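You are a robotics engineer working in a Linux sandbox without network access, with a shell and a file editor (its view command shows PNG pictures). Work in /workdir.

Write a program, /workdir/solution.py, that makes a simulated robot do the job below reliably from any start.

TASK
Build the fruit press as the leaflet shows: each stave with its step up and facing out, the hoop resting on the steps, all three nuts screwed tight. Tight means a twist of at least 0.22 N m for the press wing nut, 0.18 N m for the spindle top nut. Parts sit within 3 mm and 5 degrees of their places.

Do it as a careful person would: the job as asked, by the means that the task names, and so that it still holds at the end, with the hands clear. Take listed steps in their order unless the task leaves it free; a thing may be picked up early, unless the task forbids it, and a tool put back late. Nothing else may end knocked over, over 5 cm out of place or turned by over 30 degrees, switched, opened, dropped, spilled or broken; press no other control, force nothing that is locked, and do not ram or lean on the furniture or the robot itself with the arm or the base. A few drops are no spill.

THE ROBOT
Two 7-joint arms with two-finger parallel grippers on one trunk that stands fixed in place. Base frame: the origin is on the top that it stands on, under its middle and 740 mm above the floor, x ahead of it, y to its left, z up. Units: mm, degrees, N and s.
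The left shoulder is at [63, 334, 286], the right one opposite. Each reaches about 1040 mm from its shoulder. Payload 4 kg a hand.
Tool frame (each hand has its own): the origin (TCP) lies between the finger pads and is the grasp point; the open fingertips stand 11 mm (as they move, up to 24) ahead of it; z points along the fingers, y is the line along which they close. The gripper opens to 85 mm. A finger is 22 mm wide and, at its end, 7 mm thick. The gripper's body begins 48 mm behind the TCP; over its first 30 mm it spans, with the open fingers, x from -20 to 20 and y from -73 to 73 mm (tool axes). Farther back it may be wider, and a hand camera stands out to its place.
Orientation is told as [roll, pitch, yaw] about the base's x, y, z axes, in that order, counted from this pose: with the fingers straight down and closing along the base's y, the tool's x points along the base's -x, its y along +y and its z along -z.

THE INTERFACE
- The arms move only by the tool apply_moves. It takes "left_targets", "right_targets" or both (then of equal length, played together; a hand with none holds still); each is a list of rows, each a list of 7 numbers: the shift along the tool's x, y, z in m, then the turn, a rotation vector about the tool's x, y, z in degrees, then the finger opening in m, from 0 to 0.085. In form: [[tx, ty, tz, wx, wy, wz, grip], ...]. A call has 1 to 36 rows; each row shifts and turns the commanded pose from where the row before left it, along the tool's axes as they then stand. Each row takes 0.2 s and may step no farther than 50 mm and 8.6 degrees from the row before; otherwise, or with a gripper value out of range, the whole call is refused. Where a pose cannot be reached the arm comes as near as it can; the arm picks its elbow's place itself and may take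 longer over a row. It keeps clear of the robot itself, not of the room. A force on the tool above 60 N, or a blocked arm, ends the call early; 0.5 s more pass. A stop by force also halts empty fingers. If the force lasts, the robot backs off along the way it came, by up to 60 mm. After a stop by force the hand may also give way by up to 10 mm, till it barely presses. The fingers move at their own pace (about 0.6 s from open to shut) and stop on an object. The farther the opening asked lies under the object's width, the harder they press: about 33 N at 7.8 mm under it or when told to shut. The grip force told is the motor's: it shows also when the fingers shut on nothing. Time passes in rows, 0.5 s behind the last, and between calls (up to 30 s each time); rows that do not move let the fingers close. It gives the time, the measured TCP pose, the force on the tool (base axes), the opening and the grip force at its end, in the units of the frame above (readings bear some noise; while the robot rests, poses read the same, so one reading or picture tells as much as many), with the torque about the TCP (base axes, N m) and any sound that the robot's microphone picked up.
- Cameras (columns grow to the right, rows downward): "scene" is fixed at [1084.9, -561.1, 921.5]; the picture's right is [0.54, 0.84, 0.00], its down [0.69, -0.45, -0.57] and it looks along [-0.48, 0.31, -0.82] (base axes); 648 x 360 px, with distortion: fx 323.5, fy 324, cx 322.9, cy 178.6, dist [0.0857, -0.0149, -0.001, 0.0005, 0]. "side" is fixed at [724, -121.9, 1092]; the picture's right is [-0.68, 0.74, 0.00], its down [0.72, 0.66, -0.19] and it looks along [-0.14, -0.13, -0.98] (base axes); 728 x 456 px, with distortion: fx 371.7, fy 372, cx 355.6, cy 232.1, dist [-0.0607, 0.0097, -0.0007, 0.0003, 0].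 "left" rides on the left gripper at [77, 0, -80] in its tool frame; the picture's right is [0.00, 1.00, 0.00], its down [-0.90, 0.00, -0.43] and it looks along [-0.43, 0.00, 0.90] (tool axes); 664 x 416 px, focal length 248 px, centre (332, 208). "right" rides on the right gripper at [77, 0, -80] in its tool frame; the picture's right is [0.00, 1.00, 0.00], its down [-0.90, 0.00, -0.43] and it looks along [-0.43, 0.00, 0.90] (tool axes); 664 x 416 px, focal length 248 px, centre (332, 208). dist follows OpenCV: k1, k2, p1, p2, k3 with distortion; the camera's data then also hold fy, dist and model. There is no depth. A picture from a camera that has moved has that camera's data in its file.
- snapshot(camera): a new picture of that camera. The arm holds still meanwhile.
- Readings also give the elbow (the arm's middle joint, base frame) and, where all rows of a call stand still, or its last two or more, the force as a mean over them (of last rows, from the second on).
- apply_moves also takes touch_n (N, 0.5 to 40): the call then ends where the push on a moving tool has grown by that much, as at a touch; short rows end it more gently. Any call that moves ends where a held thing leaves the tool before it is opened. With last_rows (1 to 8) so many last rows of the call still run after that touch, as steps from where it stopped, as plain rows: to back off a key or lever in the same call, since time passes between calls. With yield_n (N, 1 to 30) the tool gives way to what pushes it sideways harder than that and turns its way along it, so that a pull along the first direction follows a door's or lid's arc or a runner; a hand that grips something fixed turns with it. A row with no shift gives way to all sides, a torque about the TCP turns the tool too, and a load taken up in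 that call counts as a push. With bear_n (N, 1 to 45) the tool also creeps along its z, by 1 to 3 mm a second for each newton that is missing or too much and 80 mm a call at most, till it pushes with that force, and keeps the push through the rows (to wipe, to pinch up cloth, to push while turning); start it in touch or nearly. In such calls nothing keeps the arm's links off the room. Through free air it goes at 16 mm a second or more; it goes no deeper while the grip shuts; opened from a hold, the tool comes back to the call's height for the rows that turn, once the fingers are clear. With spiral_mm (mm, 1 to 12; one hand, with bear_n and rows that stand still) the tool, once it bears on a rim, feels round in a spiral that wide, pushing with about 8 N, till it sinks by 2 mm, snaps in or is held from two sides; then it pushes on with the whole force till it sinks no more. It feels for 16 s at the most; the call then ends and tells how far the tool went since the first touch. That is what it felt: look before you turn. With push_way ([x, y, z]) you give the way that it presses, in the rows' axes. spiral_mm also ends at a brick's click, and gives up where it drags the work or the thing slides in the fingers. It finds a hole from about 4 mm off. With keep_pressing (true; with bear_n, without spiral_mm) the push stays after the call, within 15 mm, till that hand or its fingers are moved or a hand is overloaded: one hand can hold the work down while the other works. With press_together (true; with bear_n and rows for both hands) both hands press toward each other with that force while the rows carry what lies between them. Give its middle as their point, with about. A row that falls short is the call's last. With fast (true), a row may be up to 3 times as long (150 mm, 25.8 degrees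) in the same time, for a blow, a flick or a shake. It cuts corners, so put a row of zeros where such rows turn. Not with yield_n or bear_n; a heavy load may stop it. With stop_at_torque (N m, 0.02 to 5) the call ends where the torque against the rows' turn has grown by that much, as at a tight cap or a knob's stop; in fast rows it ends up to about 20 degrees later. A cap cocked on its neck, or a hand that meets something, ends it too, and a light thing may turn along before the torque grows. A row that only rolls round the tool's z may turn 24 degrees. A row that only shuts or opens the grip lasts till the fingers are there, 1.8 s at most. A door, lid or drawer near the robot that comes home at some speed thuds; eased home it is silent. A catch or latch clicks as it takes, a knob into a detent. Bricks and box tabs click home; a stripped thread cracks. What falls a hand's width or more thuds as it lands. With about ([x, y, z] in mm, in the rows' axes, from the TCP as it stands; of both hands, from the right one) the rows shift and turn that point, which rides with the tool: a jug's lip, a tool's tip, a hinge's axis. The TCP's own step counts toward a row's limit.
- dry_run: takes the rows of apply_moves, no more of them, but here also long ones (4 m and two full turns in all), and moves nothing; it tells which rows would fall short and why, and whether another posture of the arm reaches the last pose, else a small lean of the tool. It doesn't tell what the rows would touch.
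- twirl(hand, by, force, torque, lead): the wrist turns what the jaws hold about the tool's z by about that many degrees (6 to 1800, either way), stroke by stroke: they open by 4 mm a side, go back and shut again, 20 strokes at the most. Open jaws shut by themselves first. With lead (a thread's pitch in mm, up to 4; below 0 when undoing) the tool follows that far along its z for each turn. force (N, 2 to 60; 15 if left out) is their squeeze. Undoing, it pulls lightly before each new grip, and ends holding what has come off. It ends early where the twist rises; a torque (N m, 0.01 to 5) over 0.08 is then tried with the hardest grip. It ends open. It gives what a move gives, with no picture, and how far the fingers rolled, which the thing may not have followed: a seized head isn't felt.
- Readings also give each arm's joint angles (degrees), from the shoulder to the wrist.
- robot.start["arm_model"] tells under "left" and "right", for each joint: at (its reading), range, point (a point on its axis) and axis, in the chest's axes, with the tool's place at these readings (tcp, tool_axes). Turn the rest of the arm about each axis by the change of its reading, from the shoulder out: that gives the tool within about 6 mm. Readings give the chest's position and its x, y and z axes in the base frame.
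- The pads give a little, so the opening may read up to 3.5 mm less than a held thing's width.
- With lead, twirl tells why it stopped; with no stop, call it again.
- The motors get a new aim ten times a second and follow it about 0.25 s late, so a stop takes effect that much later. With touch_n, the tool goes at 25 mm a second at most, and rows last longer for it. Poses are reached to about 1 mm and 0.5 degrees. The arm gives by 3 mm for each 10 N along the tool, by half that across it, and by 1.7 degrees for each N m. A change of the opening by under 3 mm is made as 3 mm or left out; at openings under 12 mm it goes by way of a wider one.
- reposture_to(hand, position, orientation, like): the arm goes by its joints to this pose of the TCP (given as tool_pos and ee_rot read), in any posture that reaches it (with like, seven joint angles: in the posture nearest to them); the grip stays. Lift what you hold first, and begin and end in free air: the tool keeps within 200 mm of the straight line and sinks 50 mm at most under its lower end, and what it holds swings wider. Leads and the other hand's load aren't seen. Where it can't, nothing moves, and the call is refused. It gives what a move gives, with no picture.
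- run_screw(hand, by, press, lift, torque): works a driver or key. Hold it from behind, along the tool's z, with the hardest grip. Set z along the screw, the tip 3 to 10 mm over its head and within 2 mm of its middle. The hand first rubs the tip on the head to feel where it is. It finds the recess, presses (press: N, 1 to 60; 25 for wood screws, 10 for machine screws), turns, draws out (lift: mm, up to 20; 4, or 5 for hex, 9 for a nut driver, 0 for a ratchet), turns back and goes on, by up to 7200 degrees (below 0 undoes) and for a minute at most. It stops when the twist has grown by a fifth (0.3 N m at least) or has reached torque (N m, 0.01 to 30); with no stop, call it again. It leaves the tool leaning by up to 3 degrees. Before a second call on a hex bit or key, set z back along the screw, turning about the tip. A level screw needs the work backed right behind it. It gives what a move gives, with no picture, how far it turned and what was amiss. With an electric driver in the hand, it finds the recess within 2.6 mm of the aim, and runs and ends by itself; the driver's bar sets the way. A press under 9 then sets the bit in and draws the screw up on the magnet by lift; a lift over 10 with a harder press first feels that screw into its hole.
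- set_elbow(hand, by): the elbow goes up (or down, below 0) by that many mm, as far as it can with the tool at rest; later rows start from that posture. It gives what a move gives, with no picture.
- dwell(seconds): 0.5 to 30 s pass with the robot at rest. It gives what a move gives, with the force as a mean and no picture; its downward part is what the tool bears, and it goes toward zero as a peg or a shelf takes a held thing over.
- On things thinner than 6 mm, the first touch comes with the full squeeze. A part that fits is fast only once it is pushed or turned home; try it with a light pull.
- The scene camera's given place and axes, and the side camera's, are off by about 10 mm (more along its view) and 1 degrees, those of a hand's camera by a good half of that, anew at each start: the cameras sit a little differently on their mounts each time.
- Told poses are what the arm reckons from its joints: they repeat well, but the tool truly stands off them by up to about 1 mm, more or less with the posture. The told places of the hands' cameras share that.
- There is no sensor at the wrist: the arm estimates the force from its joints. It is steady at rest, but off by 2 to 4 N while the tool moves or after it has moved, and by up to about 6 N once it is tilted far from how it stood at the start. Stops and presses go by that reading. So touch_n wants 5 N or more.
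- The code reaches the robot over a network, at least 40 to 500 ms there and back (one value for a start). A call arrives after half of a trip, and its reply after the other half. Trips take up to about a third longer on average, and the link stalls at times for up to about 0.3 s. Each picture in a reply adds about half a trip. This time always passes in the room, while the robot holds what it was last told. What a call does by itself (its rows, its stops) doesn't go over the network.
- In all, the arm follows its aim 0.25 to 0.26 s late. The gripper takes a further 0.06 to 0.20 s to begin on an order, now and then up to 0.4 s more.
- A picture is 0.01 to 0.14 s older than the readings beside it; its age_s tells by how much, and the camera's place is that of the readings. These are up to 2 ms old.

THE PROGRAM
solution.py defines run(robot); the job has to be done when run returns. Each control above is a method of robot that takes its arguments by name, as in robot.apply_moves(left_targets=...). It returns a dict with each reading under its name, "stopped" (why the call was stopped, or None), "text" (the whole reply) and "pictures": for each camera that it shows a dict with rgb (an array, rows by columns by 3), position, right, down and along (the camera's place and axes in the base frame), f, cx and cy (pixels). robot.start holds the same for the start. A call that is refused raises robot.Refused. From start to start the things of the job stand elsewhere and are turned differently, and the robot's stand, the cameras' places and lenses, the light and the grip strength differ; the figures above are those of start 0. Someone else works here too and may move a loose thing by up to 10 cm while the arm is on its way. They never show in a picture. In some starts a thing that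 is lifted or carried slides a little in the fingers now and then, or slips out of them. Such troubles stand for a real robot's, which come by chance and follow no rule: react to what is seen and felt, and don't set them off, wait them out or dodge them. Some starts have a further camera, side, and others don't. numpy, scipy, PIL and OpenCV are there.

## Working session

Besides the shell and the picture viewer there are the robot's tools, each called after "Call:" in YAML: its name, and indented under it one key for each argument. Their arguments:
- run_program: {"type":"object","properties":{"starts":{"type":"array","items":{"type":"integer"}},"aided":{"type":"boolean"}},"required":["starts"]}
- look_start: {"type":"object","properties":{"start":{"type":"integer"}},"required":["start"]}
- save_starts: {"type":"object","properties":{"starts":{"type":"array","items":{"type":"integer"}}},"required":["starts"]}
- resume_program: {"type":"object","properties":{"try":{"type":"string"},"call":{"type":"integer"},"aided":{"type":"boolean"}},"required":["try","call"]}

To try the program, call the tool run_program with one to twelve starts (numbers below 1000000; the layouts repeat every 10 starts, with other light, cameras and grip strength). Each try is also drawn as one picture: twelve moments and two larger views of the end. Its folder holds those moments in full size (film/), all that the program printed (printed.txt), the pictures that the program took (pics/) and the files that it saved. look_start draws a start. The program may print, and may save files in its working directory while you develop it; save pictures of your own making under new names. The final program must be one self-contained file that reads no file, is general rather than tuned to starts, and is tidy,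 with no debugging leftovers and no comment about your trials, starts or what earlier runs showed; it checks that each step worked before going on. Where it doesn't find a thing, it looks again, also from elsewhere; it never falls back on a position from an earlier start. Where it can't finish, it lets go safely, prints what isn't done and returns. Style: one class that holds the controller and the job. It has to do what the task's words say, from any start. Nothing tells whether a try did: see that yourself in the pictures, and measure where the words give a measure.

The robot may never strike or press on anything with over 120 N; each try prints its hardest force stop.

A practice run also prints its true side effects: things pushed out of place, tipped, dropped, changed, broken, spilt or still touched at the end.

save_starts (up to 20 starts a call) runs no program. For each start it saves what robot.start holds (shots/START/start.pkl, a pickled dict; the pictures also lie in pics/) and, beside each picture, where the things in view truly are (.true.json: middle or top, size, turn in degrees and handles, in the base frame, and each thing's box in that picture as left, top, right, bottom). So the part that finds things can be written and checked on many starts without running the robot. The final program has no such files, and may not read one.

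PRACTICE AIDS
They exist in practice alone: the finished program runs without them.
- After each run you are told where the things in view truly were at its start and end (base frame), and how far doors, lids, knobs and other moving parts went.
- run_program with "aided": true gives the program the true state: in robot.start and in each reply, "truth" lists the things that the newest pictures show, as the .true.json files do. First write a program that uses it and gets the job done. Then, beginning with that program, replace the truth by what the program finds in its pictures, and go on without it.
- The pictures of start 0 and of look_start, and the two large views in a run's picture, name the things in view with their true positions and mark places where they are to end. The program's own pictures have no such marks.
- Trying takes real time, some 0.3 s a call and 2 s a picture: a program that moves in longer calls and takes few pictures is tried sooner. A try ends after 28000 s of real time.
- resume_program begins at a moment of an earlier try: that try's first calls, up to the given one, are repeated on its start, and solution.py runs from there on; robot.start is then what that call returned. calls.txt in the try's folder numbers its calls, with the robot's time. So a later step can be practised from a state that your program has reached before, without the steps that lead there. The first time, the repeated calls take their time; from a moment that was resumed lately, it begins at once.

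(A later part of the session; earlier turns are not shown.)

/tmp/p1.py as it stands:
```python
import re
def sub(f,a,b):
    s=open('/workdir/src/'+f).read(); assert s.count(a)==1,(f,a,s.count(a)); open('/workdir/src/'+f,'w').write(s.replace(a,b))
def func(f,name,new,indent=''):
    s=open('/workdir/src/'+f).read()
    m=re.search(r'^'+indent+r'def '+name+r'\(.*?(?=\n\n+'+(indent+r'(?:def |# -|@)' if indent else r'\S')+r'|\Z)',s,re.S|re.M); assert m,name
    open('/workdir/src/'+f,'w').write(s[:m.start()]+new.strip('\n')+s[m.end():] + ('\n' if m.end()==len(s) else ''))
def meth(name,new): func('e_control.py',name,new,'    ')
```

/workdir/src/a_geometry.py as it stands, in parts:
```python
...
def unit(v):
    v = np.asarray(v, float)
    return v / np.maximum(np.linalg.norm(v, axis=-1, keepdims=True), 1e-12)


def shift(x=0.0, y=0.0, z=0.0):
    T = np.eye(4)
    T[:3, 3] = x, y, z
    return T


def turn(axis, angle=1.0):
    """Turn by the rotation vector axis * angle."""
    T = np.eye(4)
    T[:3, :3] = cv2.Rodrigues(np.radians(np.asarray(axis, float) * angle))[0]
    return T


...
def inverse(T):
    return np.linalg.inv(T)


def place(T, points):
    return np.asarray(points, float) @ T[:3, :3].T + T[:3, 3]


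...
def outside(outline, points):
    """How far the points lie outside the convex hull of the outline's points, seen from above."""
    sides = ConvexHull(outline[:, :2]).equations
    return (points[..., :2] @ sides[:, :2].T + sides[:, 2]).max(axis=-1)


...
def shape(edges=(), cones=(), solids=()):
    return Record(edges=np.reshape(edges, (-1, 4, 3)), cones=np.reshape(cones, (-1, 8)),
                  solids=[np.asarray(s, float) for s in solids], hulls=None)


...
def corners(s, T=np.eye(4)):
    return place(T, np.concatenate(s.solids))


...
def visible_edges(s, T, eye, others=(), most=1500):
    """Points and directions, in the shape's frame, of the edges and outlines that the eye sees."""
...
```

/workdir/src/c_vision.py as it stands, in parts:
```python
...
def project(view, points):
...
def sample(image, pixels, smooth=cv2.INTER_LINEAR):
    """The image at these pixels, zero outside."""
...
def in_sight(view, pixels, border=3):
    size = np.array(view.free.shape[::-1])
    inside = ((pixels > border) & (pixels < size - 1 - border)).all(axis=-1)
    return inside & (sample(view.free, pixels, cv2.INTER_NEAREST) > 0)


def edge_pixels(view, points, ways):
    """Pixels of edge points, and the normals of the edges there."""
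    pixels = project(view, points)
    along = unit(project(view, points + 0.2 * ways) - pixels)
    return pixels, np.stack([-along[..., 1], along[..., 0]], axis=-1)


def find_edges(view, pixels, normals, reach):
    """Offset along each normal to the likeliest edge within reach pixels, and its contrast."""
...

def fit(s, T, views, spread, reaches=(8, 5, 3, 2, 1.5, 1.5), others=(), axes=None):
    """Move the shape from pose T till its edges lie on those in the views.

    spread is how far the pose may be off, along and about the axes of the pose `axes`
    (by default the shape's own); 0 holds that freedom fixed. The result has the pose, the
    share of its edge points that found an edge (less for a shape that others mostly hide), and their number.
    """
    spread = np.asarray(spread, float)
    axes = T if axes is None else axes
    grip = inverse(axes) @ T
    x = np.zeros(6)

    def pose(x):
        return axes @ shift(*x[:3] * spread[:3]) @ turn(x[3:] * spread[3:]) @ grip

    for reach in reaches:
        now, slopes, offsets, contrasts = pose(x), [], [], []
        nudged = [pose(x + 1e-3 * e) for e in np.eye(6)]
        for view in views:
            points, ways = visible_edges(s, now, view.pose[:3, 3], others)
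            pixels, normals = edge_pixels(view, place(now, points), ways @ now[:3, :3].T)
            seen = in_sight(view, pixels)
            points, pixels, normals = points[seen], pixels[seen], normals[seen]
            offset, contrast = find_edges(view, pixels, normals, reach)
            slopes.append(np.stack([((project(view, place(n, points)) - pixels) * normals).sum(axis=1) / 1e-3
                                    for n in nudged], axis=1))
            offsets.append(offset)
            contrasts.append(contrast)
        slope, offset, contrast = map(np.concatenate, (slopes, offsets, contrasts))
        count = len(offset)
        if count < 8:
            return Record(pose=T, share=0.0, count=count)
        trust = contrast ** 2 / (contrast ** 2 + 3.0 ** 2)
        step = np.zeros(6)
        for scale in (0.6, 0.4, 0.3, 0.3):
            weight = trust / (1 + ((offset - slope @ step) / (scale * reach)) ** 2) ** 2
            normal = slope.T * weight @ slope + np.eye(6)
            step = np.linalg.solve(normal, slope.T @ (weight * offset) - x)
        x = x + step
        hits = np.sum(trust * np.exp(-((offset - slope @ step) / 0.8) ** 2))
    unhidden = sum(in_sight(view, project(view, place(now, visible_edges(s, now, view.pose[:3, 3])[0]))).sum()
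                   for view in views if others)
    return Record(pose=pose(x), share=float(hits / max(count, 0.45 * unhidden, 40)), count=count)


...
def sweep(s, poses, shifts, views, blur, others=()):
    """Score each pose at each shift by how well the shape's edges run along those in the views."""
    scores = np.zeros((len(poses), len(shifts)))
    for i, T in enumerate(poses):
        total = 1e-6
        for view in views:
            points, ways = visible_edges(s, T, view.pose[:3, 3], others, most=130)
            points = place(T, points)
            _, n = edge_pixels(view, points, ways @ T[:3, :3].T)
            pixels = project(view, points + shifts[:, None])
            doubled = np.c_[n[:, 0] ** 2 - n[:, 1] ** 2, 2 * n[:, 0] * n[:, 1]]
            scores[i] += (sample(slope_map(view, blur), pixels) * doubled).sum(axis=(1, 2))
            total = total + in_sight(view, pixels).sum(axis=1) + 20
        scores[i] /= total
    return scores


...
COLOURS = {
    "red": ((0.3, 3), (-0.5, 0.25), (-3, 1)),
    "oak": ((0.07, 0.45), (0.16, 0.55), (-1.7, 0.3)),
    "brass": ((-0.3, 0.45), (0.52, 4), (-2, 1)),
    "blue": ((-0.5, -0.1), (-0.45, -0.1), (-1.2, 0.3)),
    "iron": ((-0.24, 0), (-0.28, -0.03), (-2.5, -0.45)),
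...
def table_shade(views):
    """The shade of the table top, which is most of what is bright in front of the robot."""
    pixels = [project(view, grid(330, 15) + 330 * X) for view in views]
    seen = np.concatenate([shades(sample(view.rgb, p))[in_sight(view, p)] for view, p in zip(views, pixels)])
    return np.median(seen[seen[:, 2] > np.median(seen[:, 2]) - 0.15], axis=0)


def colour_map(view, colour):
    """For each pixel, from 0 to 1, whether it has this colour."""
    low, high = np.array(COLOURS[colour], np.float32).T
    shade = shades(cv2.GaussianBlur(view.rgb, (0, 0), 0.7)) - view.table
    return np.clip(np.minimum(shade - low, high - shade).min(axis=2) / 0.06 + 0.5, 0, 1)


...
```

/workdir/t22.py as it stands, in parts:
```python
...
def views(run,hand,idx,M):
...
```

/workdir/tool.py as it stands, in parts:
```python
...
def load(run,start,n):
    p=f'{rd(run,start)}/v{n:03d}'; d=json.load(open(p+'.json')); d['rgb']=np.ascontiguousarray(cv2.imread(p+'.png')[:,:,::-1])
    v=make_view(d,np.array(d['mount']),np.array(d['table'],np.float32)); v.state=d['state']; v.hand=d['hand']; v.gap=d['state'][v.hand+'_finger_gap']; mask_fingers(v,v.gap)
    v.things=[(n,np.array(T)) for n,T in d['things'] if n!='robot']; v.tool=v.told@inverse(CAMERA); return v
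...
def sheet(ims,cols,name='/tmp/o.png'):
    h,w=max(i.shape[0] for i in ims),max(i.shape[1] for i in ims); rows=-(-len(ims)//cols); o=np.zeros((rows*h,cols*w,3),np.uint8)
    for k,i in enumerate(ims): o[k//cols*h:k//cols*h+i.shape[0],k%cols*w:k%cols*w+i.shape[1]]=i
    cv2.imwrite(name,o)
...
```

```bash
cd /workdir && cat > /tmp/e1.py <<'EOF'
exec(open('/tmp/p1.py').read())
func('c_vision.py','edge_pixels','''
def edge_pixels(view, points, ways):
    """Pixels of edge points, the normals of the edges there, and how many pixels a millimetre of them takes."""
    pixels = project(view, points)
    along = (project(view, points + 0.2 * ways) - pixels) / 0.2
    return pixels, unit(along[..., ::-1] * (-1, 1)), np.linalg.norm(along, axis=-1)
''')
func('c_vision.py','fit','''
def fit(s, T, views, spread, reaches=(8, 5, 3, 2, 1.5, 1.5), others=(), axes=None):
    """Move the shape from pose T till its edges lie on those in the views.

    spread is how far the pose may be off, along and about the axes of the pose `axes` (by default
    the shape's own); 0 holds that freedom fixed. The result has the pose, the number of edge points
    and the share of them that found an edge. In that share the edges that look large count most,
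    and it is less for a shape that others mostly hide.
    """
    spread = np.asarray(spread, float)
    axes = T if axes is None else axes
    grip = inverse(axes) @ T
    x = np.zeros(6)

    def pose(x):
        return axes @ shift(*x[:3] * spread[:3]) @ turn(x[3:] * spread[3:]) @ grip

    for reach in reaches:
        now, nudged, measures = pose(x), [pose(x + 1e-3 * e) for e in np.eye(6)], []
        for view in views:
            points, ways = visible_edges(s, now, view.pose[:3, 3], others)
            pixels, normals, scales = edge_pixels(view, place(now, points), ways @ now[:3, :3].T)
            points, pixels, normals, scales = (v[in_sight(view, pixels)] for v in (points, pixels, normals, scales))
            slopes = [((project(view, place(n, points)) - pixels) * normals).sum(axis=1) / 1e-3 for n in nudged]
            measures.append((np.stack(slopes, axis=1), *find_edges(view, pixels, normals, reach), scales))
        slope, offset, contrast, scale = map(np.concatenate, zip(*measures))
        count = len(offset)
        if count < 8:
            return Record(pose=T, share=0.0, count=count)
        trust = contrast ** 2 / (contrast ** 2 + 3.0 ** 2)
        step = np.zeros(6)
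        for width in (0.6, 0.4, 0.3, 0.3):
            weight = trust / (1 + ((offset - slope @ step) / (width * reach)) ** 2) ** 2
            normal = slope.T * weight @ slope + np.eye(6)
            step = np.linalg.solve(normal, slope.T @ (weight * offset) - x)
        x = x + step
    hits = count * np.average(trust * np.exp(-((offset - slope @ step) / 0.8) ** 2), weights=scale ** 2)
    unhidden = sum(in_sight(view, project(view, place(now, visible_edges(s, now, view.pose[:3, 3])[0]))).sum()
                   for view in views if others)
    return Record(pose=pose(x), share=float(hits / max(count, 0.45 * unhidden, 40)), count=count)
''')
sub('c_vision.py',"            _, n = edge_pixels(view, points, ways @ T[:3, :3].T)\n","            n = edge_pixels(view, points, ways @ T[:3, :3].T)[1]\n")
EOF
python /tmp/e1.py; grep -n "edge_pixels" src/*.py; for s in 40 41 42 43 44 45 46 47 48 49; do echo "== $s"; sed -n 1,200p runs/021_start$s/log.txt | grep -E "snap|match|WORLD" | awk '/WORLD/{exit} {print}' | cut -c1-150 | awk '/snap/{printf "%s ",$3; next} {print}' | head -40; done 2>&1 | head -230
```

```text
src/c_vision.py:49:def edge_pixels(view, points, ways):
src/c_vision.py:93:            pixels, normals, scales = edge_pixels(view, place(now, points), ways @ now[:3, :3].T)
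src/c_vision.py:138:            n = edge_pixels(view, points, ways @ T[:3, :3].T)[1]
== 40
v000 v001 v002 v003 v004 v005 v006 v007       match base near [570, -164, 30] 36t 0.47 n3754 [557.4, -174.4, 0.0] rpy [0.0, 0.0, 5.1] 6.0s
      match rack near [831, -215, 8] 45t 0.12 n4084 [831.7, -226.1, 0.0] rpy [0.0, 0.0, -7.8] 8.5s
      match rack near [264, -242, 8] 45t 0.43 n7467 [265.3, -225.1, 0.0] rpy [0.0, 0.0, -0.1] 11.4s
      match mat near [831, -215, 8] 36t 0.48 n846 [840.4, -236.1, 0.0] rpy [0.0, 0.0, 3.0] 2.8s
      match leaflet near [774, -188, 132] 60t 0.28 n317 [826.7, -136.3, 0.0] rpy [0.0, 0.0, 60.1] 5.1s
      match leaflet near [834, 82, 132] 60t 0.51 n295 [817.2, -39.7, 0.0] rpy [0.0, 0.0, 4.4] 1.3s
      match leaflet near [234, -308, 132] 60t 0.18 n587 [194.1, -369.7, 0.0] rpy [0.0, 0.0, -0.7] 10.3s
      match ring near [828, -156, 10] 20t 0.71 n1841 [827.7, -163.1, 6.5] rpy [-0.0, -0.1, 3.0] 5.4s
      match hoop near [776, -313, 22] 1t 0.52 n1156 [775.8, -316.1, 5.1] rpy [0.0, 0.4, 0.0] 1.5s
      match plunger near [942, -264, 10] 1t 0.71 n620 [931.2, -267.9, 6.1] rpy [-0.1, 0.5, -0.0] 0.9s
      match wing nut near [469, -351, 10] 27t 0.60 n1092 [474.9, -356.8, 8.7] rpy [90.5, 1.6, -137.3] 3.9s
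      match wing nut near [175, -383, 10] 27t 0.46 n915 [180.6, -375.3, 11.1] rpy [110.6, 3.1, -40.9] 3.1s
      match bar near [263, -337, 22] 108t 0.62 n1122 [265.0, -334.8, 17.8] rpy [1.4, -0.6, 0.1] 7.4s
      match top nut near [974, -356, 10] 19t 0.41 n249 [975.1, -357.3, 1.9] rpy [-2.1, -22.4, 0.2] 1.7s
      match top nut near [198, -172, 10] 19t 0.34 n410 [189.7, -194.0, 26.3] rpy [109.4, 3.0, -178.1] 3.3s
      match top nut near [157, -246, 22] 19t 0.32 n354 [160.2, -253.3, 15.8] rpy [7.5, 10.2, 0.7] 4.4s
      match top nut near [363, -241, 22] 19t 0.19 n466 [361.2, -238.7, 3.7] rpy [-3.5, 5.1, -0.1] 4.8s
      match top nut near [308, -241, 10] 19t 0.05 n124 [313.8, -221.8, -2.1] rpy [87.5, -0.0, -20.0] 3.3s
      match top nut near [258, -241, 22] 19t 0.23 n331 [250.9, -249.5, 10.9] rpy [85.4, 0.5, 166.4] 2.9s
      match top nut near [207, -241, 22] 19t 0.27 n392 [219.2, -264.0, 34.4] rpy [109.2, 1.6, -148.7] 4.3s
      match top nut near [258, -172, 22] 19t 0.23 n425 [264.9, -180.5, 24.4] rpy [81.1, -0.2, -2.1] 4.3s
      match top nut near [308, -172, 10] 19t 0.24 n382 [315.6, -187.2, 14.2] rpy [4.7, 4.3, 0.1] 3.3s
      match top nut near [1079, -90, 10] 19t 0.32 n156 [1089.0, -98.1, -2.0] rpy [-2.6, -0.7, -0.0] 0.9s
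      match top nut near [162, -177, 22] 19t 0.24 n375 [157.4, -181.3, 25.2] rpy [83.2, -0.3, 15.7] 3.5s
      match top nut near [896, -163, 22] 19t 0.34 n265 [913.0, -162.3, 21.2] rpy [85.7, -0.2, -82.6] 1.5s
== 41
v000 v001 v002 v003 v004 v005 v006 v007       match base near [570, -164, 30] 36t 0.49 n3822 [560.6, -164.8, 0.0] rpy [0.0, 0.0, 2.8] 9.8s
      match rack near [835, -206, 8] 45t 0.14 n4097 [774.1, -202.5, 0.0] rpy [0.0, 0.0, -40.0] 12.3s
      match rack near [268, -233, 8] 45t 0.53 n7246 [266.7, -224.4, 0.0] rpy [0.0, 0.0, -0.1] 18.1s
      match rack near [970, 226, 8] 45t 0.23 n1527 [992.3, 93.8, 0.0] rpy [0.0, 0.0, -136.3] 5.3s
      match mat near [835, -206, 8] 36t 0.56 n888 [845.0, -230.1, 0.0] rpy [0.0, 0.0, -2.1] 3.7s
      match mat near [970, 226, 8] 36t 0.26 n333 [1052.3, 142.9, 0.0] rpy [0.0, 0.0, 35.2] 2.3s
      match leaflet near [958, 121, 132] 60t 0.70 n229 [835.7, -30.7, 0.0] rpy [0.0, 0.0, -2.4] 1.0s
      match leaflet near [58, -299, 132] 60t 0.20 n697 [174.6, -165.7, 0.0] rpy [0.0, 0.0, -179.9] 8.9s
      match leaflet near [148, 211, 132] 60t 0.22 n198 [217.1, 415.7, 0.0] rpy [0.0, 0.0, 179.9] 10.9s
      match ring near [841, -148, 10] 20t 0.62 n2176 [839.5, -156.3, 4.9] rpy [-0.1, -0.8, -2.1] 5.3s
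      match hoop near [800, -341, 10] 1t 0.53 n1206 [792.1, -334.9, 6.0] rpy [0.3, -1.0, -0.0] 1.5s
      match plunger near [943, -272, 10] 1t 0.70 n674 [932.8, -270.7, 5.7] rpy [-0.2, 0.3, -0.0] 0.7s
      match wing nut near [199, -228, 10] 27t 0.63 n584 [205.1, -235.5, 14.3] rpy [89.3, 4.1, -168.7] 2.2s
      match wing nut near [346, -379, 10] 27t 0.64 n958 [351.7, -391.7, 3.7] rpy [87.9, 16.6, -148.6] 1.2s
      match bar near [195, -352, 10] 108t 0.69 n1064 [197.4, -351.7, 5.2] rpy [-0.0, 0.3, 171.3] 3.0s
      match top nut near [980, -361, 10] 19t 0.59 n271 [980.5, -361.1, 2.0] rpy [-10.4, -22.2, 1.9] 0.7s
== 42
v000 v001 v002 v003 v004 v005 v006 v007       match base near [570, -182, 30] 36t 0.50 n3778 [565.3, -189.7, 0.0] rpy [0.0, 0.0, -5.4] 11.6s
      match base near [84, 484, 30] 36t 0.25 n345 [42.0, 475.9, 0.0] rpy [0.0, 0.0, -20.3] 3.2s
      match base near [480, 412, 30] 36t 0.13 n1890 [466.4, 477.2, 0.0] rpy [0.0, 0.0, 120.8] 7.4s
      match rack near [838, -204, 8] 45t 0.21 n2581 [843.2, -84.3, 0.0] rpy [0.0, 0.0, 1.3] 10.2s
      match rack near [244, -231, 8] 45t 0.48 n7593 [262.6, -205.3, 0.0] rpy [0.0, 0.0, 2.0] 22.1s
      match mat near [838, -204, 8] 36t 0.54 n948 [845.8, -223.2, 0.0] rpy [0.0, 0.0, -2.4] 4.8s
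      match leaflet near [811, 36, 132] 60t 0.59 n347 [827.2, -47.9, 0.0] rpy [0.0, 0.0, -0.1] 4.3s
      match ring near [845, -154, 10] 20t 0.59 n2328 [837.9, -149.1, 9.7] rpy [0.2, -0.0, -2.4] 6.4s
      match hoop near [780, -299, 10] 1t 0.49 n1148 [772.8, -297.5, 6.6] rpy [-0.0, -0.2, -0.0] 1.3s
      match plunger near [982, -344, 10] 1t 0.58 n610 [975.2, -346.6, 6.9] rpy [0.1, 0.2, -0.0] 1.3s
      match wing nut near [133, -279, 10] 27t 0.66 n638 [143.7, -275.7, 12.7] rpy [87.1, -1.1, -50.6] 3.0s
      match wing nut near [392, -335, 10] 27t 0.65 n1045 [404.1, -334.8, 14.9] rpy [89.9, 1.6, -106.3] 2.8s
      match bar near [258, -349, 10] 108t 0.63 n1201 [259.6, -349.3, 5.8] rpy [4.3, -0.3, 35.8] 9.4s
      match top nut near [198, -154, 10] 19t 0.19 n329 [199.9, -172.3, 21.8] rpy [92.0, -0.1, -152.9] 4.2s
      match top nut near [360, -219, 22] 19t 0.26 n644 [348.4, -210.9, 16.1] rpy [94.5, 0.0, 80.0] 5.1s
      match top nut near [309, -224, 22] 19t 0.28 n373 [314.5, -248.0, 26.1] rpy [-90.3, 0.5, -1.6] 3.8s
      match top nut near [253, -154, 10] 19t 0.25 n297 [260.4, -168.4, 10.2] rpy [-1.1, 1.8, 0.0] 2.3s
      match top nut near [304, -154, 10] 19t 0.24 n287 [311.4, -171.2, 9.5] rpy [-10.6, 6.4, -0.5] 1.8s
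      match top nut near [156, -228, 22] 19t 0.24 n414 [160.3, -253.1, 28.4] rpy [89.8, 0.0, 177.6] 1.5s
      match top nut near [207, -224, 22] 19t 0.33 n386 [216.8, -248.8, 29.1] rpy [101.4, 1.7, -157.3] 1.5s
      match top nut near [258, -224, 22] 19t 0.33 n311 [262.4, -248.5, 29.9] rpy [90.2, 0.0, 171.2] 0.9s
      match top nut near [990, -215, 10] 19t 0.46 n336 [990.1, -216.0, -2.3] rpy [-6.0, -2.6, 0.1] 0.4s
== 43
v000 v001 v002 v003 v004 v005 v006 v007       match base near [570, -164, 30] 36t 0.42 n3798 [555.5, -158.4, 0.0] rpy [0.0, 0.0, -0.4] 6.6s
      match rack near [804, -199, 8] 45t 0.15 n2201 [818.6, -70.2, 0.0] rpy [0.0, 0.0, 24.1] 8.5s
      match rack near [264, -253, 8] 45t 0.37 n7475 [267.8, -222.7, 0.0] rpy [0.0, 0.0, -5.0] 12.9s
      match mat near [804, -199, 8] 36t 0.30 n785 [826.0, -168.9, 0.0] rpy [0.0, 0.0, -0.7] 2.3s
      match leaflet near [834, 68, 132] 60t 0.60 n235 [837.7, -48.7, 0.0] rpy [0.0, 0.0, 1.7] 1.3s
      match leaflet near [114, -352, 132] 60t 0.18 n628 [178.7, -334.0, 0.0] rpy [0.0, 0.0, 11.8] 8.3s
      match leaflet near [144, 218, 132] 60t 0.24 n105 [218.1, 409.2, 0.0] rpy [0.0, 0.0, 179.9] 9.0s
      match ring near [805, -153, 22] 20t 0.64 n1810 [815.8, -146.4, 6.9] rpy [0.1, -0.0, -0.6] 6.8s
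      match hoop near [789, -358, 10] 1t 0.50 n1337 [783.0, -354.5, 5.8] rpy [0.2, -0.0, 0.1] 0.9s
      match plunger near [955, -347, 10] 1t 0.64 n680 [946.9, -341.8, 6.9] rpy [0.3, 0.4, 0.0] 0.9s
      match wing nut near [368, -336, 22] 27t 0.48 n859 [366.3, -343.1, 5.7] rpy [-0.5, -1.1, 174.0] 4.6s
      match wing nut near [122, -217, 10] 27t 0.33 n514 [119.9, -203.2, 16.4] rpy [82.9, -17.6, 43.3] 3.5s
      match bar near [254, -331, 22] 108t 0.59 n1016 [256.9, -333.2, 16.0] rpy [-0.2, 0.6, 175.3] 8.0s
      match top nut near [200, -163, 10] 19t 0.20 n393 [192.4, -180.8, 5.5] rpy [1.7, -2.3, -0.0] 3.7s
      match top nut near [960, -145, 10] 19t 0.53 n246 [959.4, -143.8, 3.1] rpy [10.6, -22.5, -1.9] 1.7s
== 44
v000 v001 v002 v003 v004 v005 v006 v007       match base near [552, -164, 30] 36t 0.58 n3909 [550.3, -168.3, 0.0] rpy [0.0, 0.0, 0.1] 11.4s
      match rack near [826, -209, 8] 45t 0.17 n2489 [855.6, -77.7, 0.0] rpy [0.0, 0.0, 23.1] 14.8s
      match rack near [286, -236, 8] 45t 0.55 n7511 [268.3, -225.7, 0.0] rpy [0.0, 0.0, 1.5] 19.5s
      match mat near [826, -209, 8] 36t 0.64 n853 [846.2, -222.8, 0.0] rpy [0.0, 0.0, -177.9] 4.8s
      match leaflet near [829, 58, 132] 60t 0.52 n367 [823.9, -58.9, 0.0] rpy [0.0, 0.0, 0.8] 4.8s
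      match leaflet near [769, -182, 132] 60t 0.29 n316 [809.7, -71.3, 0.0] rpy [0.0, 0.0, 66.3] 9.4s
      match leaflet near [259, -272, 132] 60t 0.14 n677 [168.3, -162.7, 0.0] rpy [0.0, 0.0, -179.8] 12.7s
      match ring near [840, -148, 10] 20t 0.70 n1919 [833.5, -149.0, 7.7] rpy [0.1, -0.2, 2.0] 6.0s
      match hoop near [716, -364, 22] 1t 0.63 n1544 [718.9, -359.1, 4.2] rpy [3.6, -3.7, -0.0] 1.7s
      match plunger near [942, -256, 10] 1t 0.62 n750 [935.1, -255.7, 7.7] rpy [0.0, 0.3, 0.0] 1.0s
      match wing nut near [415, -305, 10] 27t 0.65 n1096 [414.6, -299.3, 7.6] rpy [89.8, 17.9, 6.0] 4.2s
      match wing nut near [383, -121, 10] 27t 0.69 n1120 [376.5, -126.3, 16.4] rpy [89.1, 18.4, 89.8] 4.5s
      match bar near [249, -346, 22] 108t 0.63 n1171 [251.9, -347.8, 14.3] rpy [-21.2, -6.7, 77.5] 12.5s
      match top nut near [972, -149, 10] 19t 0.58 n251 [974.5, -146.9, 4.4] rpy [9.7, -23.1, -2.1] 1.2s
== 45
v000 v001 v002 v003 v004 v005 v006 v007       match base near [552, -164, 30] 36t 0.50 n4006 [550.2, -168.8, 0.0] rpy [0.0, 0.0, 0.1] 9.6s
      match rack near [853, -236, 8] 45t 0.13 n4251 [766.3, -238.2, 0.0] rpy [0.0, 0.0, 103.9] 12.2s
      match rack near [286, -236, 8] 45t 0.52 n7384 [270.6, -221.3, 0.0] rpy [0.0, 0.0, -1.1] 20.3s
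      match mat near [853, -236, 8] 36t 0.60 n838 [835.4, -229.3, 0.0] rpy [0.0, 0.0, -0.1] 4.8s
      match leaflet near [829, 28, 132] 60t 0.52 n363 [805.8, -52.5, 0.0] rpy [0.0, 0.0, -3.5] 4.6s
      match leaflet near [259, -272, 132] 60t 0.17 n726 [188.2, -219.9, 0.0] rpy [0.0, 0.0, 180.0] 13.1s
      match leaflet near [139, 208, 132] 60t 0.23 n185 [218.4, 412.9, 0.0] rpy [0.0, 0.0, 179.8] 8.2s
      match ring near [818, -155, 22] 20t 0.69 n1860 [825.8, -156.0, 7.0] rpy [0.2, 0.0, -0.2] 5.9s
      match hoop near [694, -360, 10] 1t 0.58 n1561 [683.9, -352.9, 4.3] rpy [2.0, -4.6, -0.0] 1.5s
      match plunger near [836, -274, 10] 1t 0.69 n725 [826.7, -276.7, 7.4] rpy [0.1, 0.4, -0.0] 1.2s
      match wing nut near [134, -259, 10] 27t 0.39 n693 [127.7, -257.1, 14.6] rpy [105.0, 12.0, -177.0] 4.3s
      match wing nut near [134, -340, 10] 27t 0.60 n924 [137.1, -338.8, 15.9] rpy [89.9, -17.6, 79.4] 4.2s
      match wing nut near [134, -259, 10] 27t 0.39 n693 [127.7, -257.1, 14.6] rpy [105.0, 12.0, -177.0] 3.1s
      match bar near [320, -390, 10] 108t 0.61 n1489 [319.8, -396.0, 12.3] rpy [96.3, -1.2, 157.1] 5.6s
      match top nut near [166, -236, 22] 19t 0.28 n390 [164.8, -253.6, 20.4] rpy [-7.5, 8.5, -0.7] 1.7s
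      match top nut near [370, -240, 10] 19t 0.29 n435 [388.4, -231.9, 10.3] rpy [90.1, 0.1, -70.1] 1.1s
      match top nut near [828, -231, 10] 19t 0.17 n219 [830.4, -238.2, 15.0] rpy [79.1, 0.3, -16.5] 0.7s
      match top nut near [216, -236, 22] 19t 0.30 n420 [203.8, -241.7, 14.0] rpy [86.3, 0.2, -153.1] 1.1s
      match top nut near [316, -240, 10] 19t 0.12 n142 [295.0, -233.4, 5.3] rpy [93.8, -0.1, 24.4] 1.2s
      match top nut near [320, -172, 10] 19t 0.22 n344 [321.5, -188.9, 14.1] rpy [-9.0, 2.2, -0.2] 0.8s
      match top nut near [207, -172, 10] 19t 0.26 n305 [218.1, -184.8, 12.3] rpy [-3.2, 4.0, -0.1] 0.7s
      match top nut near [932, -381, 10] 19t 0.22 n262 [940.2, -377.4, -9.2] rpy [9.3, -16.7, -1.6] 0.3s
      match top nut near [270, -240, 22] 19t 0.28 n263 [254.4, -227.1, 10.2] rpy [-91.4, 0.7, -174.6] 0.5s
      match top nut near [896, -159, 22] 19t 0.28 n172 [906.6, -162.2, 12.4] rpy [-100.4, 1.5, -54.7] 0.3s
      match top nut near [860, -172, 22] 19t 0.29 n234 [877.7, -173.4, 18.8] rpy [86.6, -0.2, -103.9] 0.3s
      match top nut near [270, -172, 22] 19t 0.22 n317 [271.5, -183.9, 34.1] rpy [166.6, 8.2, -1.5] 0.8s
== 46
== 47
v000 v001 v002 v003 v004 v005 v006 v007       match base near [552, -182, 30] 36t 0.55 n3853 [552.2, -182.7, 0.0] rpy [0.0, 0.0, -9.6] 2.7s
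      match rack near [850, -250, 8] 45t 0.16 n3011 [818.0, -116.3, 0.0] rpy [0.0, 0.0, 16.7] 4.7s
      match rack near [283, -223, 8] 45t 0.54 n7666 [268.5, -210.1, 0.0] rpy [0.0, 0.0, -0.8] 13.1s
      match mat near [850, -250, 8] 36t 0.58 n874 [836.7, -249.3, 0.0] rpy [0.0, 0.0, -1.2] 2.7s
      match leaflet near [856, 74, 132] 60t 0.53 n297 [820.5, -52.3, 0.0] rpy [0.0, 0.0, -3.3] 1.8s
      match leaflet near [256, -286, 132] 60t 0.16 n930 [247.3, -66.9, 0.0] rpy [0.0, 0.0, -179.9] 9.3s
      match leaflet near [166, 224, 132] 60t 0.25 n266 [265.0, 372.7, 0.0] rpy [0.0, 0.0, -179.7] 5.3s
      match ring near [854, -165, 10] 20t 0.69 n2145 [851.6, -172.0, 7.4] rpy [0.3, 0.3, 168.7] 6.5s
      match hoop near [765, -322, 22] 1t 0.59 n1175 [765.3, -324.3, 6.7] rpy [-0.1, -0.2, 0.0] 1.4s
      match plunger near [991, -344, 10] 1t 0.47 n550 [981.8, -341.7, -2.5] rpy [0.6, -2.1, -0.0] 0.8s
      match wing nut near [139, -253, 22] 27t 0.63 n857 [129.8, -254.2, 7.7] rpy [87.3, 2.8, -76.7] 4.3s
      match wing nut near [289, -366, 10] 27t 0.65 n852 [297.3, -362.0, 7.0] rpy [87.9, 17.8, -52.5] 3.7s
      match bar near [266, -321, 22] 108t 0.69 n1094 [267.2, -319.9, 17.3] rpy [2.6, -0.2, -0.8] 5.7s
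      match top nut near [858, -348, 10] 19t 0.57 n353 [856.7, -347.2, 5.6] rpy [-4.0, -17.4, 0.7] 2.4s
== 48
v000 v001 v002 v003 v004 v005 v006 v007       match base near [552, -164, 30] 36t 0.57 n3939 [549.7, -168.1, 0.0] rpy [0.0, 0.0, 0.2] 13.3s
      match base near [84, 484, 30] 36t 0.24 n332 [42.0, 491.1, 0.0] rpy [0.0, 0.0, -26.2] 3.3s
      match rack near [852, -236, 8] 45t 0.13 n2703 [831.7, -103.1, 0.0] rpy [0.0, 0.0, 32.1] 14.0s
      match rack near [285, -236, 8] 45t 0.55 n7446 [264.8, -224.1, 0.0] rpy [0.0, 0.0, -0.1] 22.5s
      match rack near [987, 169, 8] 45t 0.22 n1418 [1023.7, 106.8, 0.0] rpy [0.0, 0.0, -127.8] 4.8s
      match mat near [852, -236, 8] 36t 0.56 n848 [834.9, -228.9, 0.0] rpy [0.0, 0.0, -0.0] 4.7s
      match mat near [987, 169, 8] 36t 0.29 n318 [940.1, 171.0, 0.0] rpy [0.0, 0.0, 86.3] 2.4s
      match leaflet near [828, 88, 132] 60t 0.53 n235 [810.2, -30.5, 0.0] rpy [0.0, 0.0, 0.6] 1.9s
      match leaflet near [258, -302, 132] 60t 0.15 n648 [215.3, -399.1, 0.0] rpy [0.0, 0.0, 11.9] 12.4s
      match ring near [877, -155, 10] 20t 0.72 n2030 [873.7, -154.2, 7.5] rpy [-0.1, -0.1, 169.8] 4.6s
      match hoop near [752, -335, 22] 1t 0.55 n1443 [752.5, -333.1, 7.1] rpy [0.1, 0.3, 0.1] 1.4s
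      match plunger near [989, -360, 10] 1t 0.45 n591 [980.8, -358.9, -5.1] rpy [-0.4, -0.7, -0.0] 0.5s
      match wing nut near [450, -358, 10] 27t 0.68 n1111 [459.2, -358.8, 8.0] rpy [89.0, -0.6, -104.7] 3.3s
      match wing nut near [395, -149, 10] 27t 0.65 n1168 [391.6, -141.6, 17.0] rpy [90.6, -0.8, 23.0] 5.0s
      match bar near [236, -344, 22] 108t 0.63 n1029 [239.0, -345.8, 14.6] rpy [-13.2, -10.6, 55.2] 5.5s
      match top nut near [877, -362, 10] 19t 0.57 n358 [877.6, -362.9, 5.0] rpy [-3.8, -24.9, 1.1] 1.0s
== 49
v000 v001 v002 v003 v004 v005 v006       match base near [372, 142, 30] 36t 0.51 n2654 [367.3, 130.3, 0.0] rpy [0.0, 0.0, 44.3] 5.9s
      match rack near [608, 290, 8] 45t 0.18 n3679 [508.6, 386.5, 0.0] rpy [0.0, 0.0, 47.5] 8.3s
      match rack near [203, -142, 8] 45t 0.52 n5929 [199.6, -118.7, 0.0] rpy [0.0, 0.0, 45.7] 10.6s
      match mat near [608, 290, 8] 36t 0.64 n859 [613.2, 286.8, 0.0] rpy [0.0, 0.0, 45.1] 2.5s
      match leaflet near [578, 221, 132] 60t 0.21 n417 [627.8, 341.3, 0.0] rpy [0.0, 0.0, 78.0] 6.8s
      match leaflet near [248, -169, 132] 60t 0.21 n504 [82.4, -113.3, 0.0] rpy [0.0, 0.0, -119.8] 13.0s
v007 v008 v009 v010 v011       match leaflet near [218, -169, 132] 60t 0.21 n355 [166.0, -93.1, 0.0] rpy [0.0, 0.0, 168.3] 7.0s
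      match leaflet near [578, 251, 132] 60t 0.27 n266 [696.9, 286.9, 0.0] rpy [0.0, 0.0, 72.5] 2.2s
      match ring near [149, -77, 22] 20t 0.13 n1321 [155.8, -69.5, 25.6] rpy [-1.8, 2.9, 72.6] 6.3s
      match ring near [545, 344, 10] 20t 0.23 n364 [553.6, 331.4, 9.7] rpy [-1.1, -0.4, 45.0] 2.2s
      match ring near [781, 332, 22] 20t 0.06 n593 [750.1, 360.4, 9.3] rpy [5.2, 7.3, 116.2] 3.1s
      match hoop near [583, 545, 22] 1t 0.10 n299 [576.5, 506.1, 31.0] rpy [1.7, -3.3, 0.0] 0.4s
      match hoop near [259, -199, 10] 1t 0.11 n652 [264.0, -191.6, -16.0] rpy [2.0, -0.3, -0.0] 0.9s
      match hoop near [655, 197, 10] 1t 0.00 n0 [624.0, 189.8, -21.0] rpy [0.0, 0.0, 0.0] 0.3s
      match plunger near [743, 371, 10] 1t 0.63 n163 [741.9, 364.3, 4.4] rpy [2.4, -0.6, -0.0] 0.2s
      match wing nut near [211, -184, 10] 27t 0.65 n389 [213.2, -186.7, 17.2] rpy [94.7, -1.9, 61.8] 1.6s
      match wing nut near [356, -114, 22] 27t 0.51 n655 [355.3, -116.4, 8.3] rpy [0.6, -0.8, 46.2] 2.1s
      match bar near [294, -215, 10] 108t 0.66 n680 [296.8, -215.7, 6.4] rpy [9.6, 0.3, 56.6] 3.6s
      match top nut near [110, -119, 10] 19t 0.24 n244 [126.3, -119.2, 26.1] rpy [-93.6, 0.1, -20.2] 2.3s
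      match top nut near [176, -171, 22] 19t 0.24 n237 [183.0, -171.6, 28.1] rpy [85.0, -0.0, 41.9] 2.4s
      match top nut near [154, -83, 10] 19t 0.21 n175 [167.3, -96.6, 23.2] rpy [88.1, -0.1, -104.6] 2.4s
      match top nut near [80, -53, 10] 19t 0.18 n92 [78.9, -48.0, 8.3] rpy [93.6, -0.1, 62.8] 2.4s
      match top nut near [509, 350, 10] 19t 0.56 n166 [511.2, 377.1, 13.9] rpy [-96.5, -2.5, -137.9] 0.6s
```

```bash
cd /workdir && export OMP_NUM_THREADS=1 && cat > t28.py <<'EOF'
"""top-down mosaics of the overview pictures"""
from tool import *
def plane_of(step=6): return np.dstack(np.meshgrid(np.arange(-300,1300,step),np.arange(900,-800,-step),0))
if __name__=='__main__':
    ims=[]
    for start in map(int,sys.argv[1:]):
        vs=[load(21,start,n) for n in range(8)]
        P=plane_of(3)
        st=np.array([np.where(in_sight(v,project(v,P))[...,None],sample(v.rgb,project(v,P)).astype(float),np.nan) for v in vs])
        import warnings; warnings.simplefilter('ignore')
        ims.append(np.nan_to_num(np.nanmedian(st,axis=0))[:,:,::-1].astype(np.uint8))
    sheet(ims,3)
EOF
python t28.py 40 41 43 45 48 49
```

```text
(no output)
```

View /tmp/o.png

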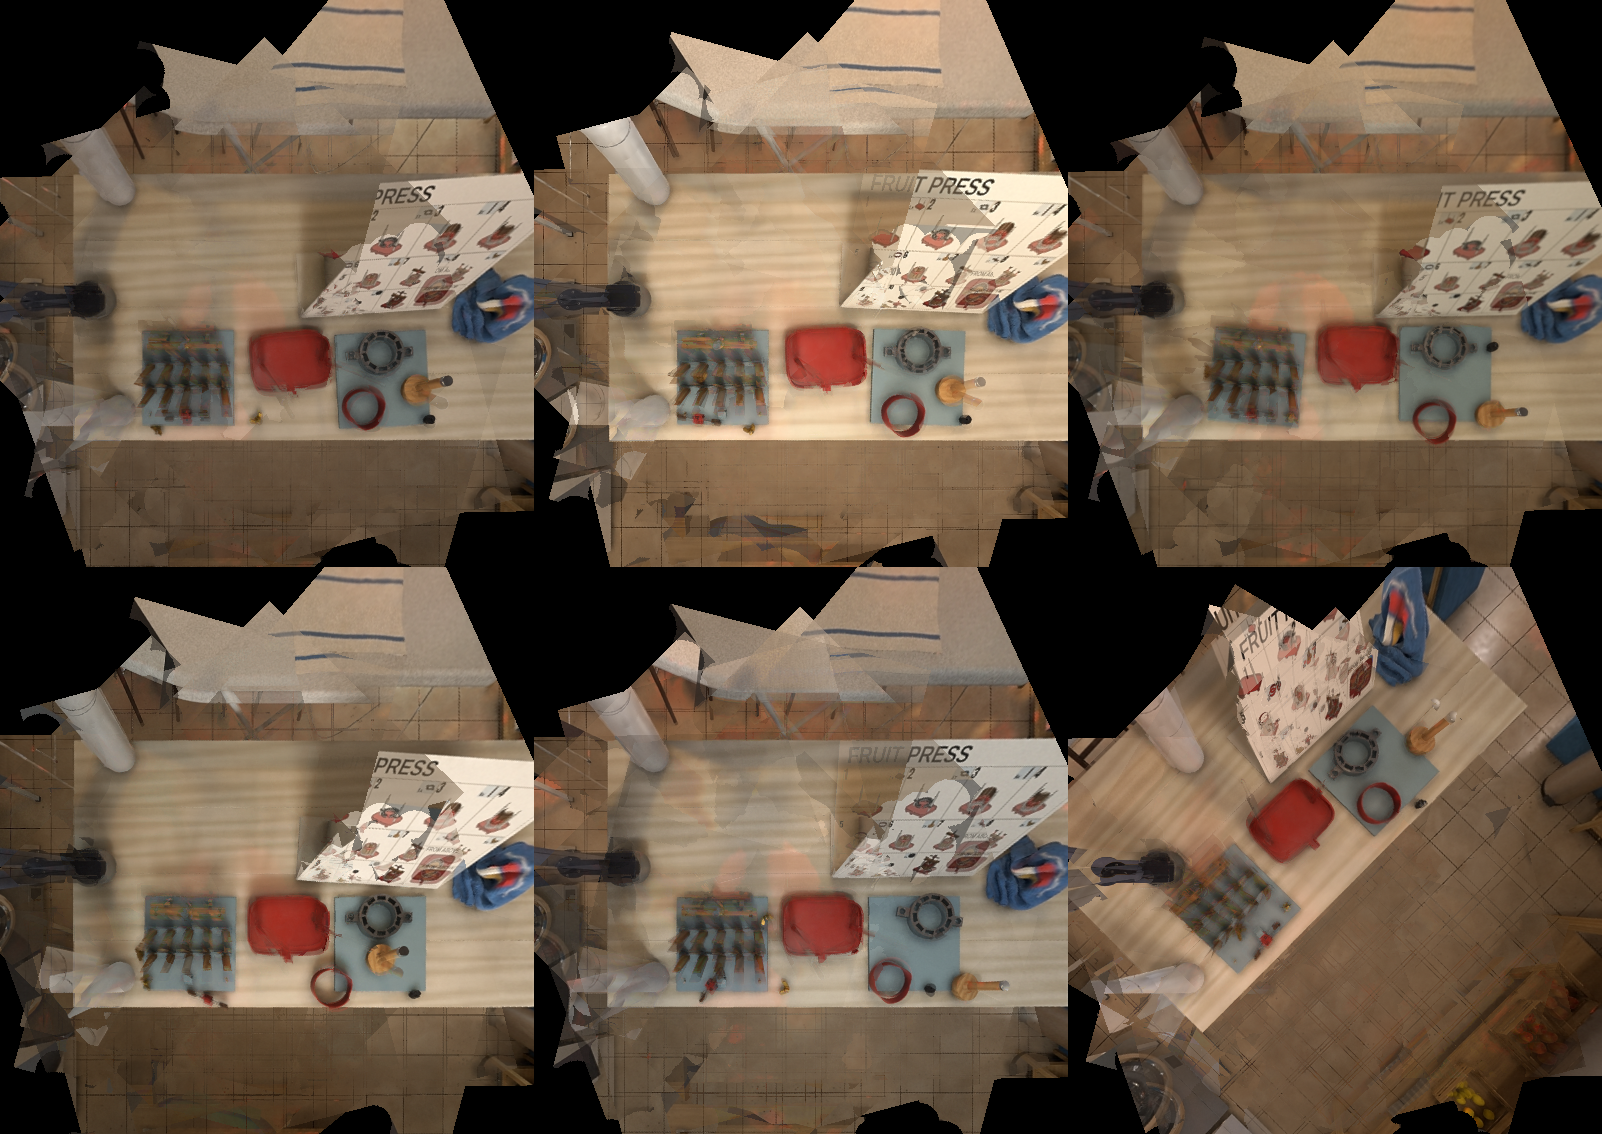

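```bash
cd /workdir && export OMP_NUM_THREADS=1 && cat > t29.py <<'EOF'
from tool import *
COLOURS['table']=((-0.06,0.08),(-0.1,0.14),(-0.8,0.5))
def table_outline(views, known):
    plane = np.dstack(np.meshgrid(np.arange(-300.0, 1200, 10), np.arange(-900.0, 900, 10), 0))
    sums = np.zeros((*plane.shape[:2], 2))
    for view in views:
        sums += sample(np.dstack([colour_map(view, "table"), np.ones_like(view.free)]) * view.free[..., None], project(view, plane))
    frac=sums[..., 0]/(sums[..., 1]+1e-6)
    inner = outside(known, plane) < 0
    top = ndimage.binary_opening((frac > 0.6) | inner, iterations=2)
    top = ndimage.binary_propagation(inner, mask=top)
    return plane[top][:, :2], frac, top
ims=[]
for start in map(int,sys.argv[1:]):
    vs=[load(21,start,n) for n in range(8 if start!=49 else 7)]
    w=dict(load(21,start,14).things); tab=table_shade(vs[2:])
    for v in vs: v.table=table_shade([u for u in vs if u.hand==v.hand])
    known=np.vstack([corners(TH[k].shape,w[k]) for k in ('base','rack','mat')])
    pts,frac,top=table_outline(vs,known)
    im=np.dstack([frac*255,top*200,frac*255]).astype(np.uint8); im=cv2.resize(im,None,fx=2,fy=2,interpolation=cv2.INTER_NEAREST)
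    h=pts[ConvexHull(pts).vertices]; cv2.polylines(im,[np.int32((h+(300,900))/5)],True,(0,255,255))
    ims.append(im[::-1])
sheet(ims,5)
EOF
python t29.py 40 41 42 43 44 45 47 48 49
```

```text
(no output)
```

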